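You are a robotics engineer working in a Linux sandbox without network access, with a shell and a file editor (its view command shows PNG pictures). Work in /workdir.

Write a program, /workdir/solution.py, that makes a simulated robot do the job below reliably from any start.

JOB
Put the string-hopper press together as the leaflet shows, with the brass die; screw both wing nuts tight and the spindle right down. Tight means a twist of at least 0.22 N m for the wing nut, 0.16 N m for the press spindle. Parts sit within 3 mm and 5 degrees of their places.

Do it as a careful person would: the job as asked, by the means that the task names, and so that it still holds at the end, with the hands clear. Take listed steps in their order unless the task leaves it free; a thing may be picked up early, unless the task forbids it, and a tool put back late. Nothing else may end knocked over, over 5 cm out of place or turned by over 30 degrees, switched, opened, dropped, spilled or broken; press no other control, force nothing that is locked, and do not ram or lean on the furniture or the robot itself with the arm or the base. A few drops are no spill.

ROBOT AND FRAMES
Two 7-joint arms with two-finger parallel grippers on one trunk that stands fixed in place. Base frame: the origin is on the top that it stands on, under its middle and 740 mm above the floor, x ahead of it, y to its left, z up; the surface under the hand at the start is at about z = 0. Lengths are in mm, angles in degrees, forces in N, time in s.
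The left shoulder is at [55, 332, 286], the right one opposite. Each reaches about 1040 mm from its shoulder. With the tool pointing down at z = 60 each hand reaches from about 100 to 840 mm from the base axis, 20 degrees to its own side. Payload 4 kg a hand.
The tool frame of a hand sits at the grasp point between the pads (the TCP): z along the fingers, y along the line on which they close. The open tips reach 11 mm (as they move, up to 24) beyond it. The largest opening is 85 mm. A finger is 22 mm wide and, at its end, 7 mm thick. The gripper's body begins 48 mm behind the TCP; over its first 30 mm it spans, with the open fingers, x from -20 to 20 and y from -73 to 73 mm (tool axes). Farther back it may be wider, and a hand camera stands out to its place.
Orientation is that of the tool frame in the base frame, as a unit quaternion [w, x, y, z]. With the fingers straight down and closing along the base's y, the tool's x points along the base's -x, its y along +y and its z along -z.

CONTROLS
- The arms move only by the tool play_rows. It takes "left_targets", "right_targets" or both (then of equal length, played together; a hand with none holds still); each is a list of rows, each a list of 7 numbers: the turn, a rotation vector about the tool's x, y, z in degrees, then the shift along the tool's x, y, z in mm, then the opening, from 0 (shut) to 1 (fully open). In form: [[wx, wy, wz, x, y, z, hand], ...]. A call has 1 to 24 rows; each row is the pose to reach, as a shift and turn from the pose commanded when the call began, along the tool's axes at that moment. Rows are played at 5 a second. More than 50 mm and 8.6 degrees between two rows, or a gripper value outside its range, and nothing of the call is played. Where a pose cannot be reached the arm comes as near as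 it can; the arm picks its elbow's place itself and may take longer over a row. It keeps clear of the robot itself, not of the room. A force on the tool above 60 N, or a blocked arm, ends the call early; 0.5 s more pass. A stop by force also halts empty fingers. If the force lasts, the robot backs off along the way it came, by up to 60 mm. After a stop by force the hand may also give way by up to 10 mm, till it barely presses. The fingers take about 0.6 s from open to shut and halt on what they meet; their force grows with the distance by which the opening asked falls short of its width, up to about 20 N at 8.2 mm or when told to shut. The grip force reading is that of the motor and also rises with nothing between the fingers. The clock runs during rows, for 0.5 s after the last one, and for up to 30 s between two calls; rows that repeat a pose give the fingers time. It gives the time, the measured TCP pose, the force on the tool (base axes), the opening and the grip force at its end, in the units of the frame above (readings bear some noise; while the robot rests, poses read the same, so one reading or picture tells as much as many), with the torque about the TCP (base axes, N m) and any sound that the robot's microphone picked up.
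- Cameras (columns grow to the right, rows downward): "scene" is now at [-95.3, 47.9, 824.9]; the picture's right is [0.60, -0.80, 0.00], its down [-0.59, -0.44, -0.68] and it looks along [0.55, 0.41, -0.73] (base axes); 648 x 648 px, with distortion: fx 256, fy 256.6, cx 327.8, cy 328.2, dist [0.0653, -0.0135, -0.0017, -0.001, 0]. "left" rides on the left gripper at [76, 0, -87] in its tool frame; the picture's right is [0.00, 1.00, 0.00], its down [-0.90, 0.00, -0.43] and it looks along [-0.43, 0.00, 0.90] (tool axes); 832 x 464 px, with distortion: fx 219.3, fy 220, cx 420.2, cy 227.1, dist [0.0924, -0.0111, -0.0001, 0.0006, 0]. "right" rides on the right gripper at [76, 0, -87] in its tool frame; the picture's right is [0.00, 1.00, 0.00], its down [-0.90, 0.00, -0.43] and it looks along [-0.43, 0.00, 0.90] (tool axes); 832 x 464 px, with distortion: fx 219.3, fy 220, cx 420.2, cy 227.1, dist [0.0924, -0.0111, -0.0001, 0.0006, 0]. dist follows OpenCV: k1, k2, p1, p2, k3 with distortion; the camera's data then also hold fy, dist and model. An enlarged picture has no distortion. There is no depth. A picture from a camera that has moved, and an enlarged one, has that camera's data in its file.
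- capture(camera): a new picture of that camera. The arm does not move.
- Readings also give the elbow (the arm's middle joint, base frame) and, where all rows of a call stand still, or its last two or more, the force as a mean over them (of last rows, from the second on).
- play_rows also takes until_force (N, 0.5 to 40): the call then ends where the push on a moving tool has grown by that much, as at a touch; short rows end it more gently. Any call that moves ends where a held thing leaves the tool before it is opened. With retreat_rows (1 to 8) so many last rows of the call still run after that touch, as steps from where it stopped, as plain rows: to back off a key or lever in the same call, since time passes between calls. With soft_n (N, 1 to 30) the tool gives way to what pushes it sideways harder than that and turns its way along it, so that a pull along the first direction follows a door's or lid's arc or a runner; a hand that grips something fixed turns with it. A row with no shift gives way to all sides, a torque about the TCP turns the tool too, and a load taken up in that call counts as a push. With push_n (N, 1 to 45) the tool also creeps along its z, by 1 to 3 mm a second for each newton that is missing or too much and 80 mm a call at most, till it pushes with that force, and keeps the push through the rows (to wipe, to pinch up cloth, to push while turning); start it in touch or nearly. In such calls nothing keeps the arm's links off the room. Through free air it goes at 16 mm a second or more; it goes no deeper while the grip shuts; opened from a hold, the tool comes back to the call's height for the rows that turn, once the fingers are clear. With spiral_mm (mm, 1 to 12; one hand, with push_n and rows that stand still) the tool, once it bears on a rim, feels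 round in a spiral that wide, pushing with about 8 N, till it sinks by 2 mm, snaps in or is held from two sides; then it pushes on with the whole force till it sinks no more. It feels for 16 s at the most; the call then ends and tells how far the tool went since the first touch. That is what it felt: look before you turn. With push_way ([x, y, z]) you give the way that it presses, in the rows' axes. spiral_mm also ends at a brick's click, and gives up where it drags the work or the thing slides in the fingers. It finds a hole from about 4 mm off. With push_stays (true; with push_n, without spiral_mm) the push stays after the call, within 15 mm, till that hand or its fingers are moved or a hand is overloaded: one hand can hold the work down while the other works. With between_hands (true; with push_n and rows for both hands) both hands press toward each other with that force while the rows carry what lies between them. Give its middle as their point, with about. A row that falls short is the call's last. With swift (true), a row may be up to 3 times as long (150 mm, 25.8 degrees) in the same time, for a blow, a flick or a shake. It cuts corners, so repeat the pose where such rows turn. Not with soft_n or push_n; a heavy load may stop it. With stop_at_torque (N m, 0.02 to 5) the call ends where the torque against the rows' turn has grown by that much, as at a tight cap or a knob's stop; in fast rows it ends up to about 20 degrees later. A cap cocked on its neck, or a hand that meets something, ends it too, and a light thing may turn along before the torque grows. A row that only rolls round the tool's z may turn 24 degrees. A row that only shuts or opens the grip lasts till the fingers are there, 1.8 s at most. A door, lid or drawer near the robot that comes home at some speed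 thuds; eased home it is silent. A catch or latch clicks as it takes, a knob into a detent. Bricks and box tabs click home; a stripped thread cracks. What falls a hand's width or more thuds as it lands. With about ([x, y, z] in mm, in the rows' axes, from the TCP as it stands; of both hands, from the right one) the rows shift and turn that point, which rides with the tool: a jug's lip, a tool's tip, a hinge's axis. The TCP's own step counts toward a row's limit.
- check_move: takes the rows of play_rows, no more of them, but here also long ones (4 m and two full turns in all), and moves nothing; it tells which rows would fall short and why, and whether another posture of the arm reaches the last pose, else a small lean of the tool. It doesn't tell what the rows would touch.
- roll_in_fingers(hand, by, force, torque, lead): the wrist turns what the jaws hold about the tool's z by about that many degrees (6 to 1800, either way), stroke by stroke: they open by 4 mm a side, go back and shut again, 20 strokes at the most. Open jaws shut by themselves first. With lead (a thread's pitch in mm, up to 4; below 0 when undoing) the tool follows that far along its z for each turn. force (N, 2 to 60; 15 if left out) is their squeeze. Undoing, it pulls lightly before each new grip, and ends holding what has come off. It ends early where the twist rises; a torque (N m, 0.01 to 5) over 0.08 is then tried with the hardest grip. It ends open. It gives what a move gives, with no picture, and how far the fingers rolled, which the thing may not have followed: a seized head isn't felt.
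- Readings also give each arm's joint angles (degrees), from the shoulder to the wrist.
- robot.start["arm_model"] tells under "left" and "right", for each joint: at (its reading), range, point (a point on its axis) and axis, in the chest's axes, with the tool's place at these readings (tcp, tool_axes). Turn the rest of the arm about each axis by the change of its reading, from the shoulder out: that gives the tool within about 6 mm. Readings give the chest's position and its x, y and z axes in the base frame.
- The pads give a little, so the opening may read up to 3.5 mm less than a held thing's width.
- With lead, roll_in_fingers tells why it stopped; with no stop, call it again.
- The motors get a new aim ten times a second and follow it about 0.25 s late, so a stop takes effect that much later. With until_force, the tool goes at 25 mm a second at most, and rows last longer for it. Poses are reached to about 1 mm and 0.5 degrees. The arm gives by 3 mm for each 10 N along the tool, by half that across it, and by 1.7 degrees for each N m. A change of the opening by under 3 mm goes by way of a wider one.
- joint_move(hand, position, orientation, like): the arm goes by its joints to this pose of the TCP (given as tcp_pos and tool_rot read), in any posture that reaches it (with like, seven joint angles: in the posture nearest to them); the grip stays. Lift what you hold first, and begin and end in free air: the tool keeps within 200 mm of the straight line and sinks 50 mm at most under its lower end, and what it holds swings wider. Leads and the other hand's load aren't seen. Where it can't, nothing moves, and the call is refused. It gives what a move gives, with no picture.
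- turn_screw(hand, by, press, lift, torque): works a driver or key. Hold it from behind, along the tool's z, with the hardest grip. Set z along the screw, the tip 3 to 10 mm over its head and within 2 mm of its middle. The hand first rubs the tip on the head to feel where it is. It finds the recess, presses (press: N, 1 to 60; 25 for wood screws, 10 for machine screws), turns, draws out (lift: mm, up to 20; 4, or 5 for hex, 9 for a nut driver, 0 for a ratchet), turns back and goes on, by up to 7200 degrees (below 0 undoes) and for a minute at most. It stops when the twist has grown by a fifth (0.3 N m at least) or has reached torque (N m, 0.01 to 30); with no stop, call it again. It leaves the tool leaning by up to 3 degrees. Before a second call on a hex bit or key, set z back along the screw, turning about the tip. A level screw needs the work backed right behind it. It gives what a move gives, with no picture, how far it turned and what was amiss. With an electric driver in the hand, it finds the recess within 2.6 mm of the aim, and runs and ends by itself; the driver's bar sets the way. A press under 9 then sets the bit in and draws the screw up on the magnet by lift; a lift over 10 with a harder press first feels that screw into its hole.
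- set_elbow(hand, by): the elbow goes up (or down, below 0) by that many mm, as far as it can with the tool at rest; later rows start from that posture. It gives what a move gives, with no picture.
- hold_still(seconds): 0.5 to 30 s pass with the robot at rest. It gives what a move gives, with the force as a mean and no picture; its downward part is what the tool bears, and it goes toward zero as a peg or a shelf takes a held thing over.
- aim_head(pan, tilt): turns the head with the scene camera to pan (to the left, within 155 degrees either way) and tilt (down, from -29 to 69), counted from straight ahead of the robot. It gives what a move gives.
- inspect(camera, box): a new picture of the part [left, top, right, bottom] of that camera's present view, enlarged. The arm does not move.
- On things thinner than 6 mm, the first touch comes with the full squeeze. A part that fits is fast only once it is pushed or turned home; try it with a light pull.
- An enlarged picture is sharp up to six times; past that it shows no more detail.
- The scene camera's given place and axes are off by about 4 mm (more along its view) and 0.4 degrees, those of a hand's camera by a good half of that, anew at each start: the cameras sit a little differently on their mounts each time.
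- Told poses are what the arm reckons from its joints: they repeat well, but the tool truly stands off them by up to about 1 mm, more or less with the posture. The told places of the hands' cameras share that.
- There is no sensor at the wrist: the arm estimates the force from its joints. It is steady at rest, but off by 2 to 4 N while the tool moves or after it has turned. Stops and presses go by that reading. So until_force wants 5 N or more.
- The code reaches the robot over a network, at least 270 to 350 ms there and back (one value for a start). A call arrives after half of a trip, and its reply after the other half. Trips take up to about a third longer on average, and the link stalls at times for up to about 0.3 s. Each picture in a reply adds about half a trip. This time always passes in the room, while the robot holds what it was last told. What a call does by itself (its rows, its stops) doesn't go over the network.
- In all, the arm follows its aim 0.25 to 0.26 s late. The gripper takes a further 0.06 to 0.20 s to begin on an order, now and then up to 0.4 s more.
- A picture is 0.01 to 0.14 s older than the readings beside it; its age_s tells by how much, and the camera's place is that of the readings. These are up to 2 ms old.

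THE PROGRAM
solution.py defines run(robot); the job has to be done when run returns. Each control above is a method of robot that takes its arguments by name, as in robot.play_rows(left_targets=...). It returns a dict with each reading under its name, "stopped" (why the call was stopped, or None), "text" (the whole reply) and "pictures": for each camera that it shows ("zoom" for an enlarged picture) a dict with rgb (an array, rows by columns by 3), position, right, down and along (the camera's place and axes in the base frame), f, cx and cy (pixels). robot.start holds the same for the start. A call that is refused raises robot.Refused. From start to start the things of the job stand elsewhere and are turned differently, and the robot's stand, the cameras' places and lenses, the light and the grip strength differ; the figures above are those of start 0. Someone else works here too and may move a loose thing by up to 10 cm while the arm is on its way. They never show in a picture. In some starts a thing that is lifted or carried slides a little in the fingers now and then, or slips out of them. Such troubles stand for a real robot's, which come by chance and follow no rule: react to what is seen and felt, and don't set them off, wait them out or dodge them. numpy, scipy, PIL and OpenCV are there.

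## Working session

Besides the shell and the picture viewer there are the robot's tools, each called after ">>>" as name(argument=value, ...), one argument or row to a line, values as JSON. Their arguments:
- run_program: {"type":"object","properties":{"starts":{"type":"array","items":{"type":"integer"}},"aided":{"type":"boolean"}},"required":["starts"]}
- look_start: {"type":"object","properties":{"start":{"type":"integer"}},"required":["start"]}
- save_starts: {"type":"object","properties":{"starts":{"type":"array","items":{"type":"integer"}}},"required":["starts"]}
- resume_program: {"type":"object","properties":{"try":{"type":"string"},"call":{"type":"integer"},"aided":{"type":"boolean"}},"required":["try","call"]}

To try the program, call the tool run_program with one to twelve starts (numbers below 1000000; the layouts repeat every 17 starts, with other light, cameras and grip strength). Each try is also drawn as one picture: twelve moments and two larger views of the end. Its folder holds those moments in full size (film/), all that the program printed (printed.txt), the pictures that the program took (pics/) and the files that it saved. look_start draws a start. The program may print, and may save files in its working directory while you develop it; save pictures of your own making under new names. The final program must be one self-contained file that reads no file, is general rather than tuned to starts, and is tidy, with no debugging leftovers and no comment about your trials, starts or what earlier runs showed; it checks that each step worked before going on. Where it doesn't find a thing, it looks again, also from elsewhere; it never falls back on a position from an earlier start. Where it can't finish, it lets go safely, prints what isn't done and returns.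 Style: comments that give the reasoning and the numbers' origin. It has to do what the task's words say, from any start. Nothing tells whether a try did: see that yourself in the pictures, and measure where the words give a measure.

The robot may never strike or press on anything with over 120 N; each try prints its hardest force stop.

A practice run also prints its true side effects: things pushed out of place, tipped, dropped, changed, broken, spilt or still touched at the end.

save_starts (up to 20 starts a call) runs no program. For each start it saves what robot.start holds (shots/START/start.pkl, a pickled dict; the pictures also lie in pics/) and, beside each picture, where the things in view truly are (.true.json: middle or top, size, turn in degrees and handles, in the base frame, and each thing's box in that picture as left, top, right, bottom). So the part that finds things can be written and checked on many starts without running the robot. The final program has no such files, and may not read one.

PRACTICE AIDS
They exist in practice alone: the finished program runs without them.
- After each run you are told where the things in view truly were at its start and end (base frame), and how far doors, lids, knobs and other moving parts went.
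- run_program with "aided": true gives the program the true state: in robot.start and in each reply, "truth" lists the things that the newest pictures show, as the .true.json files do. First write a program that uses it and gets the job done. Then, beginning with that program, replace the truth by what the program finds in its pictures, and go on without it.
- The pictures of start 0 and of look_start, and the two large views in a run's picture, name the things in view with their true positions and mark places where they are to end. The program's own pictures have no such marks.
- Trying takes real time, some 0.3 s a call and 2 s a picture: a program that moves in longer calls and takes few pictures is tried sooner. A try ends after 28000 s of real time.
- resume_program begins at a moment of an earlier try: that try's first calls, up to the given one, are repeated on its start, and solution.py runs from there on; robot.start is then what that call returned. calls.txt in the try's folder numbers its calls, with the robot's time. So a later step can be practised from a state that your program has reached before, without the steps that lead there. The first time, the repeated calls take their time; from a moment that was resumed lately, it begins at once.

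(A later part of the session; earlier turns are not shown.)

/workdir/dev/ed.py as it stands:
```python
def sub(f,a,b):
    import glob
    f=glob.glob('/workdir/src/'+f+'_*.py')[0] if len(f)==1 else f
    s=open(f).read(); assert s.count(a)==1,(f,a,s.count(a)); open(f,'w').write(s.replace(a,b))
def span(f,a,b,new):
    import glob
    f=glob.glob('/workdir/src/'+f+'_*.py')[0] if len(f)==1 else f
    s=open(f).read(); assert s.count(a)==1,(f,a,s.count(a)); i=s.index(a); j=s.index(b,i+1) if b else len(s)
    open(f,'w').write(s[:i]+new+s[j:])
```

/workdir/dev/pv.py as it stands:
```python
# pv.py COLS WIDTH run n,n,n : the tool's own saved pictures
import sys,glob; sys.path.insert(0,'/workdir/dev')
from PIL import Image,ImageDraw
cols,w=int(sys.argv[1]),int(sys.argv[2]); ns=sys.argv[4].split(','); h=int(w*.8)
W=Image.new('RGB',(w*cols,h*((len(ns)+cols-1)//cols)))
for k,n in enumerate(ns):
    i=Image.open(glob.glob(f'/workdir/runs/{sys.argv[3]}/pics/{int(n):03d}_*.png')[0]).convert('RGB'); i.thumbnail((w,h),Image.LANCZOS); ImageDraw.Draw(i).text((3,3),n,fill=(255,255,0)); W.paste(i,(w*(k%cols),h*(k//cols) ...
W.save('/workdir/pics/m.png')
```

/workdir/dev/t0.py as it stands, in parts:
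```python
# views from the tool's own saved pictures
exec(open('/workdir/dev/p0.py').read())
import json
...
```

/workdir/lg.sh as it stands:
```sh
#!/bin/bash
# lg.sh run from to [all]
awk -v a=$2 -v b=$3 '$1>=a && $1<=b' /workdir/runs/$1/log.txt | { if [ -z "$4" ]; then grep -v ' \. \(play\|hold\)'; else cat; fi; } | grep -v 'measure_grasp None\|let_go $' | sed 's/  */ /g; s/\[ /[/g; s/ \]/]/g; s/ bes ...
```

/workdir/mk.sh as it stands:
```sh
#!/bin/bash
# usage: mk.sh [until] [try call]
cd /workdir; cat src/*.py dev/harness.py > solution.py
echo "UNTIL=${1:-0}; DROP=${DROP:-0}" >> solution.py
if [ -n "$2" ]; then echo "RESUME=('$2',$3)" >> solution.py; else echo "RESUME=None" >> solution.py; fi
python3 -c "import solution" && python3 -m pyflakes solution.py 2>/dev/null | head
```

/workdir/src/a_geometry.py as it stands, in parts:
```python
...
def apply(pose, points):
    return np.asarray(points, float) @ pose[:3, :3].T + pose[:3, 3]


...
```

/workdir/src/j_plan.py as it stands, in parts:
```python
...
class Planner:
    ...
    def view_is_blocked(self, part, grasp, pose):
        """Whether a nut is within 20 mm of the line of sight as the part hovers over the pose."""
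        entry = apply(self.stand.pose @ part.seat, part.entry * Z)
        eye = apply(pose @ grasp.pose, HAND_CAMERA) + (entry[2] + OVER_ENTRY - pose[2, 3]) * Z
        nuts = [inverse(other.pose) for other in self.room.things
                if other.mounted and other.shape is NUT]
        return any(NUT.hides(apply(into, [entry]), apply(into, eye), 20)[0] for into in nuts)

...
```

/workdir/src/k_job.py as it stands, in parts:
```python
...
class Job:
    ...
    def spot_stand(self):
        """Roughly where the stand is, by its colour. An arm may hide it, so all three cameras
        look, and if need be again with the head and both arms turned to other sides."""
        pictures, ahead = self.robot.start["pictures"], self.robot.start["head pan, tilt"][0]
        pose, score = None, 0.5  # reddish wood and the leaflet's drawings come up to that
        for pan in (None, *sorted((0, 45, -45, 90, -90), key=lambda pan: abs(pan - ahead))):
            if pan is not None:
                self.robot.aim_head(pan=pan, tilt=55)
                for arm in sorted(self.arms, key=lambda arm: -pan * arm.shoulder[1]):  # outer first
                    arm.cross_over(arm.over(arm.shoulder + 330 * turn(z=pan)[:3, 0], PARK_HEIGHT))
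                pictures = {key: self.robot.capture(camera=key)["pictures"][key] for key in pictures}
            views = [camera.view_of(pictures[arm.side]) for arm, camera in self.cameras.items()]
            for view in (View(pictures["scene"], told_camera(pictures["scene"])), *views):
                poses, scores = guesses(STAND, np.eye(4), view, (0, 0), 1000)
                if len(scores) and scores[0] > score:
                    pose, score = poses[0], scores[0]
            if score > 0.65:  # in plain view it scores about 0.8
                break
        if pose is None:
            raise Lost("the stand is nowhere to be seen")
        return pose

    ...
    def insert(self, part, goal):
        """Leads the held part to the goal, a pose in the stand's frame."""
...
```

```bash
cd /workdir; python3 - <<'E'
import sys; sys.path.insert(0,'/workdir/dev')
from ed import *
sub('j','within 20 mm of the line','within 15 mm of the line'); sub('j','apply(into, eye), 20)','apply(into, eye), 15)')
sub('k','''                pictures = {key: self.robot.capture(camera=key)["pictures"][key] for key in pictures}
''','''                pictures = {name: self.robot.capture(camera=name)["pictures"][name]
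                            for name in ("scene", "left", "right")}
''')
E
./lg.sh 033_start51 505 530 1 | cut -c1-190; ls runs/034_start102/pics/*.png | sed 's/.*\///; s/.png//; s/_zoom//' | tr '\n' ' ' | cut -c200-; echo;  ls runs/034_start31/pics/*.png | sed 's/.*\///; s/.png//; s/_zoom//' | tr '\n' ' ' | cut -c200-
```

```text
 505 906.9 . play [329.5 493.9 211.] F [1. -2.5 0.6] T [0.48 -0.05 -0.04] w 18.2 q [-82 17 -62 116 18 57 -46]
 506 908.4 . play [329.2 493.7 211.] F [-1. -0.1 -0.8] T [-0.13 -0.14 0.3] w 18.2 q [-84 18 -65 116 20 57 -42] stopped in row 3 (left hand): the torque grew by the amount asked; the commande
 506 908.4 stroke -> 50 (0.6, 3) 5 True total 2219
 507 909.8 . play [329.3 493.7 210.9] F [-0.9 1.7 -0.9] T [-0.22 -0.09 0.13] w 54.4 q [-84 18 -65 116 20 57 -42]
 508 911.1 . play [329.8 492.9 256.1] F [0.4 1. -0.3] T [-0.21 0.21 0.07] w 54.7 q [-89 13 -68 111 14 65 -36]
 508 911.1 mount spindle checkpoint 508
 510 911.1 next_move -> left w18 c3 [281.5 233.6 27.8] h11.5 l163.9 => [341.8 543.6 234.3] h59.3 l90.0 True
 510 911.1 pick spindle w18 [281.5 233.6 27.8] h11.5 l163.9
 512 914.8 . play [357.5 367.5 181.2] F [-1. 1.2 -2.] T [-0.18 0.02 0.] w 54.4 q [-56 27 -64 116 24 61 -53]
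 513 917.0 . set_ [357.9 367.8 181.9] F [-0.8 2.3 0.] T [-0.32 -0.12 0.07] w 54.4 q [-33 16 -30 116 7 57 -34]
 514 919.4 . play [310.1 229.8 124.6] F [-0.5 2.1 -0.1] T [-0.2 -0.16 -0.05] w 54.4 q [-7 27 -34 119 12 54 -46]
 515 920.7 . hold [310.3 230.1 124.8] F [0.2 2.3 0.4] T [-0.22 -0.02 -0.09] w 54.4 q [-7 27 -34 119 12 54 -46]
 516 920.7 recognise -> spindle True [284.6 318. 14.7] h10.3 l95.2 m0.47 s1.00 p103 n32 | true [293. 274. 13.] y10.0 t96 err [-1.4 -0.2 -3.7]
 517 924.4 . play [293.2 231.8 70.6] F [-0.1 2. 0.6] T [-0.26 0.06 0.13] w 31.7 q [-3 33 -30 125 17 42 -50]
 518 925.7 . hold [293.4 231.8 71.2] F [0.4 1.6 0.1] T [-0.18 0.13 0.01] w 31.7 q [-3 33 -30 125 17 42 -50]
 519 925.7 recognise -> spindle True [284.2 318. 14.9] h10.4 l95.3 m0.44 s1.00 p85 n32 | true [293. 274. 13.] y10.0 t96 err [-1.1 0. -6.6]
 520 930.3 . play [280.7 233.5 27.6] F [-1.5 0.3 0.6] T [0.01 -0.35 0.05] w 31.7 q [0 39 -26 129 22 33 -55]
 521 931.5 . play [281. 233.5 27.7] F [-0.6 -0.3 0.6] T [0.05 -0.22 0.02] w 17.9 q [0 39 -26 129 22 33 -55]
 521 931.5 put spindle checkpoint 521
 521 931.5 put spindle
 522 931.5 next_move -> left w18 c3 [281. 233.5 27.7] h12.2 l164.0 => [341.7 543.7 234.3] h59.5 l89.6 True
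 522 931.5 insert spindle
 524 935.1 . play [277.1 266.9 131.1] F [-2. -0.8 -1.2] T [0.14 -0.44 0.09] w 17.9 q [-29 32 -37 120 1 59 -29]
 525 936.9 . play [279.8 279.8 135.1] F [-1.2 -1.5 -2.1] T [-0.19 -0.18 0.15] w 33.9 q [-49 40 -39 121 -9 59 -12]
 526 938.2 . hold [279.6 280.1 134.9] F [-2.9 -1.7 -1.2] T [-0.05 -0.38 0.26] w 33.9 q [-50 40 -39 121 -9 59 -11]
 527 939.6 . play [279.7 280.1 134.9] F [-3. -1.4 -1.5] T [-0.1 -0.37 0.28] w 0.0 q [-50 40 -39 121 -9 59 -11]
 527 939.6 PRINT spindle: TESTDROP; trying again
 527 939.6 recover 
 528 940.8 . hold [279.7 280.1 134.9] F [-3. -1.2 -1.4] T [-0.13 -0.39 0.28] w 0.0 q [-50 40 -39 121 -9 59 -11]
 529 942.0 . play [279.7 280.1 134.9] F [-2.9 -0.8 -0.9] T [-0.11 -0.4 0.3] w 14.1 q [-50 40 -39 121 -9 59 -11]
 530 943.4 . play [290.2 298.6 155.5] F [-1.8 0.1 -0.2] T [-0.19 -0.31 0.18] w 14.1 q [-52 38 -39 117 -9 65 -11]
 530 943.4 search spindle
 530 943.4 change_to left
73 079_left 083_left 086_left 098 102 111 113 121 129 132 143 144 153 161 164 174 175 186 193 197 207 208 217 226 231 232_left 233 234 244 247 262 270 273 283 284 295 302 304 413 416 435 445 448 456 457_left 458 464 467 477 478 487 494 496 605 609 621 622 630 637 639 

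081_left 084_left 094 097 108 109 119 127 130 140 141 148 155 159 169 170 180 188 191 202 203_left 204 205 207 208 209 215 216_left 218 225 228 238 239 248 258 261 270 279 282 297 305 308 317 318 329 335 337 423 426 444 451 455 465 466 477 482 484 562 565 575 576 584 585_left 586 587 588 589 590 599 605 607 
```

```bash
cd /workdir; sed -i 's/h=int(w\*.8)/h=int(w*.56)/' dev/pv.py; python3 dev/pv.py 4 400 034_start102 445,448,456,458; cp pics/m.png /tmp/m1.png;  python3 dev/pv.py 4 400 034_start31 258,261,270,279; python3 -c "
from PIL import Image
a=Image.open('/tmp/m1.png'); b=Image.open('pics/m.png'); c=Image.new('RGB',(a.width,a.height*2)); c.paste(a,(0,0)); c.paste(b,(0,a.height)); c.save('pics/m.png')"
```

```text
(no output)
```

View /workdir/pics/m.png

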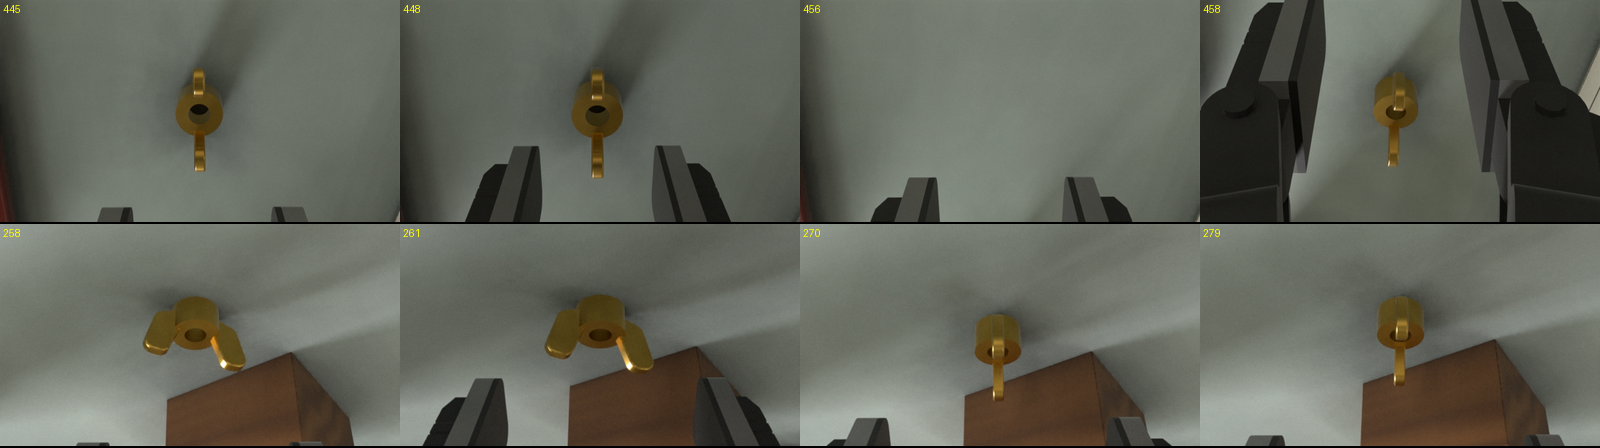

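```bash
cd /workdir; ./mk.sh
```

```text
(no output)
```

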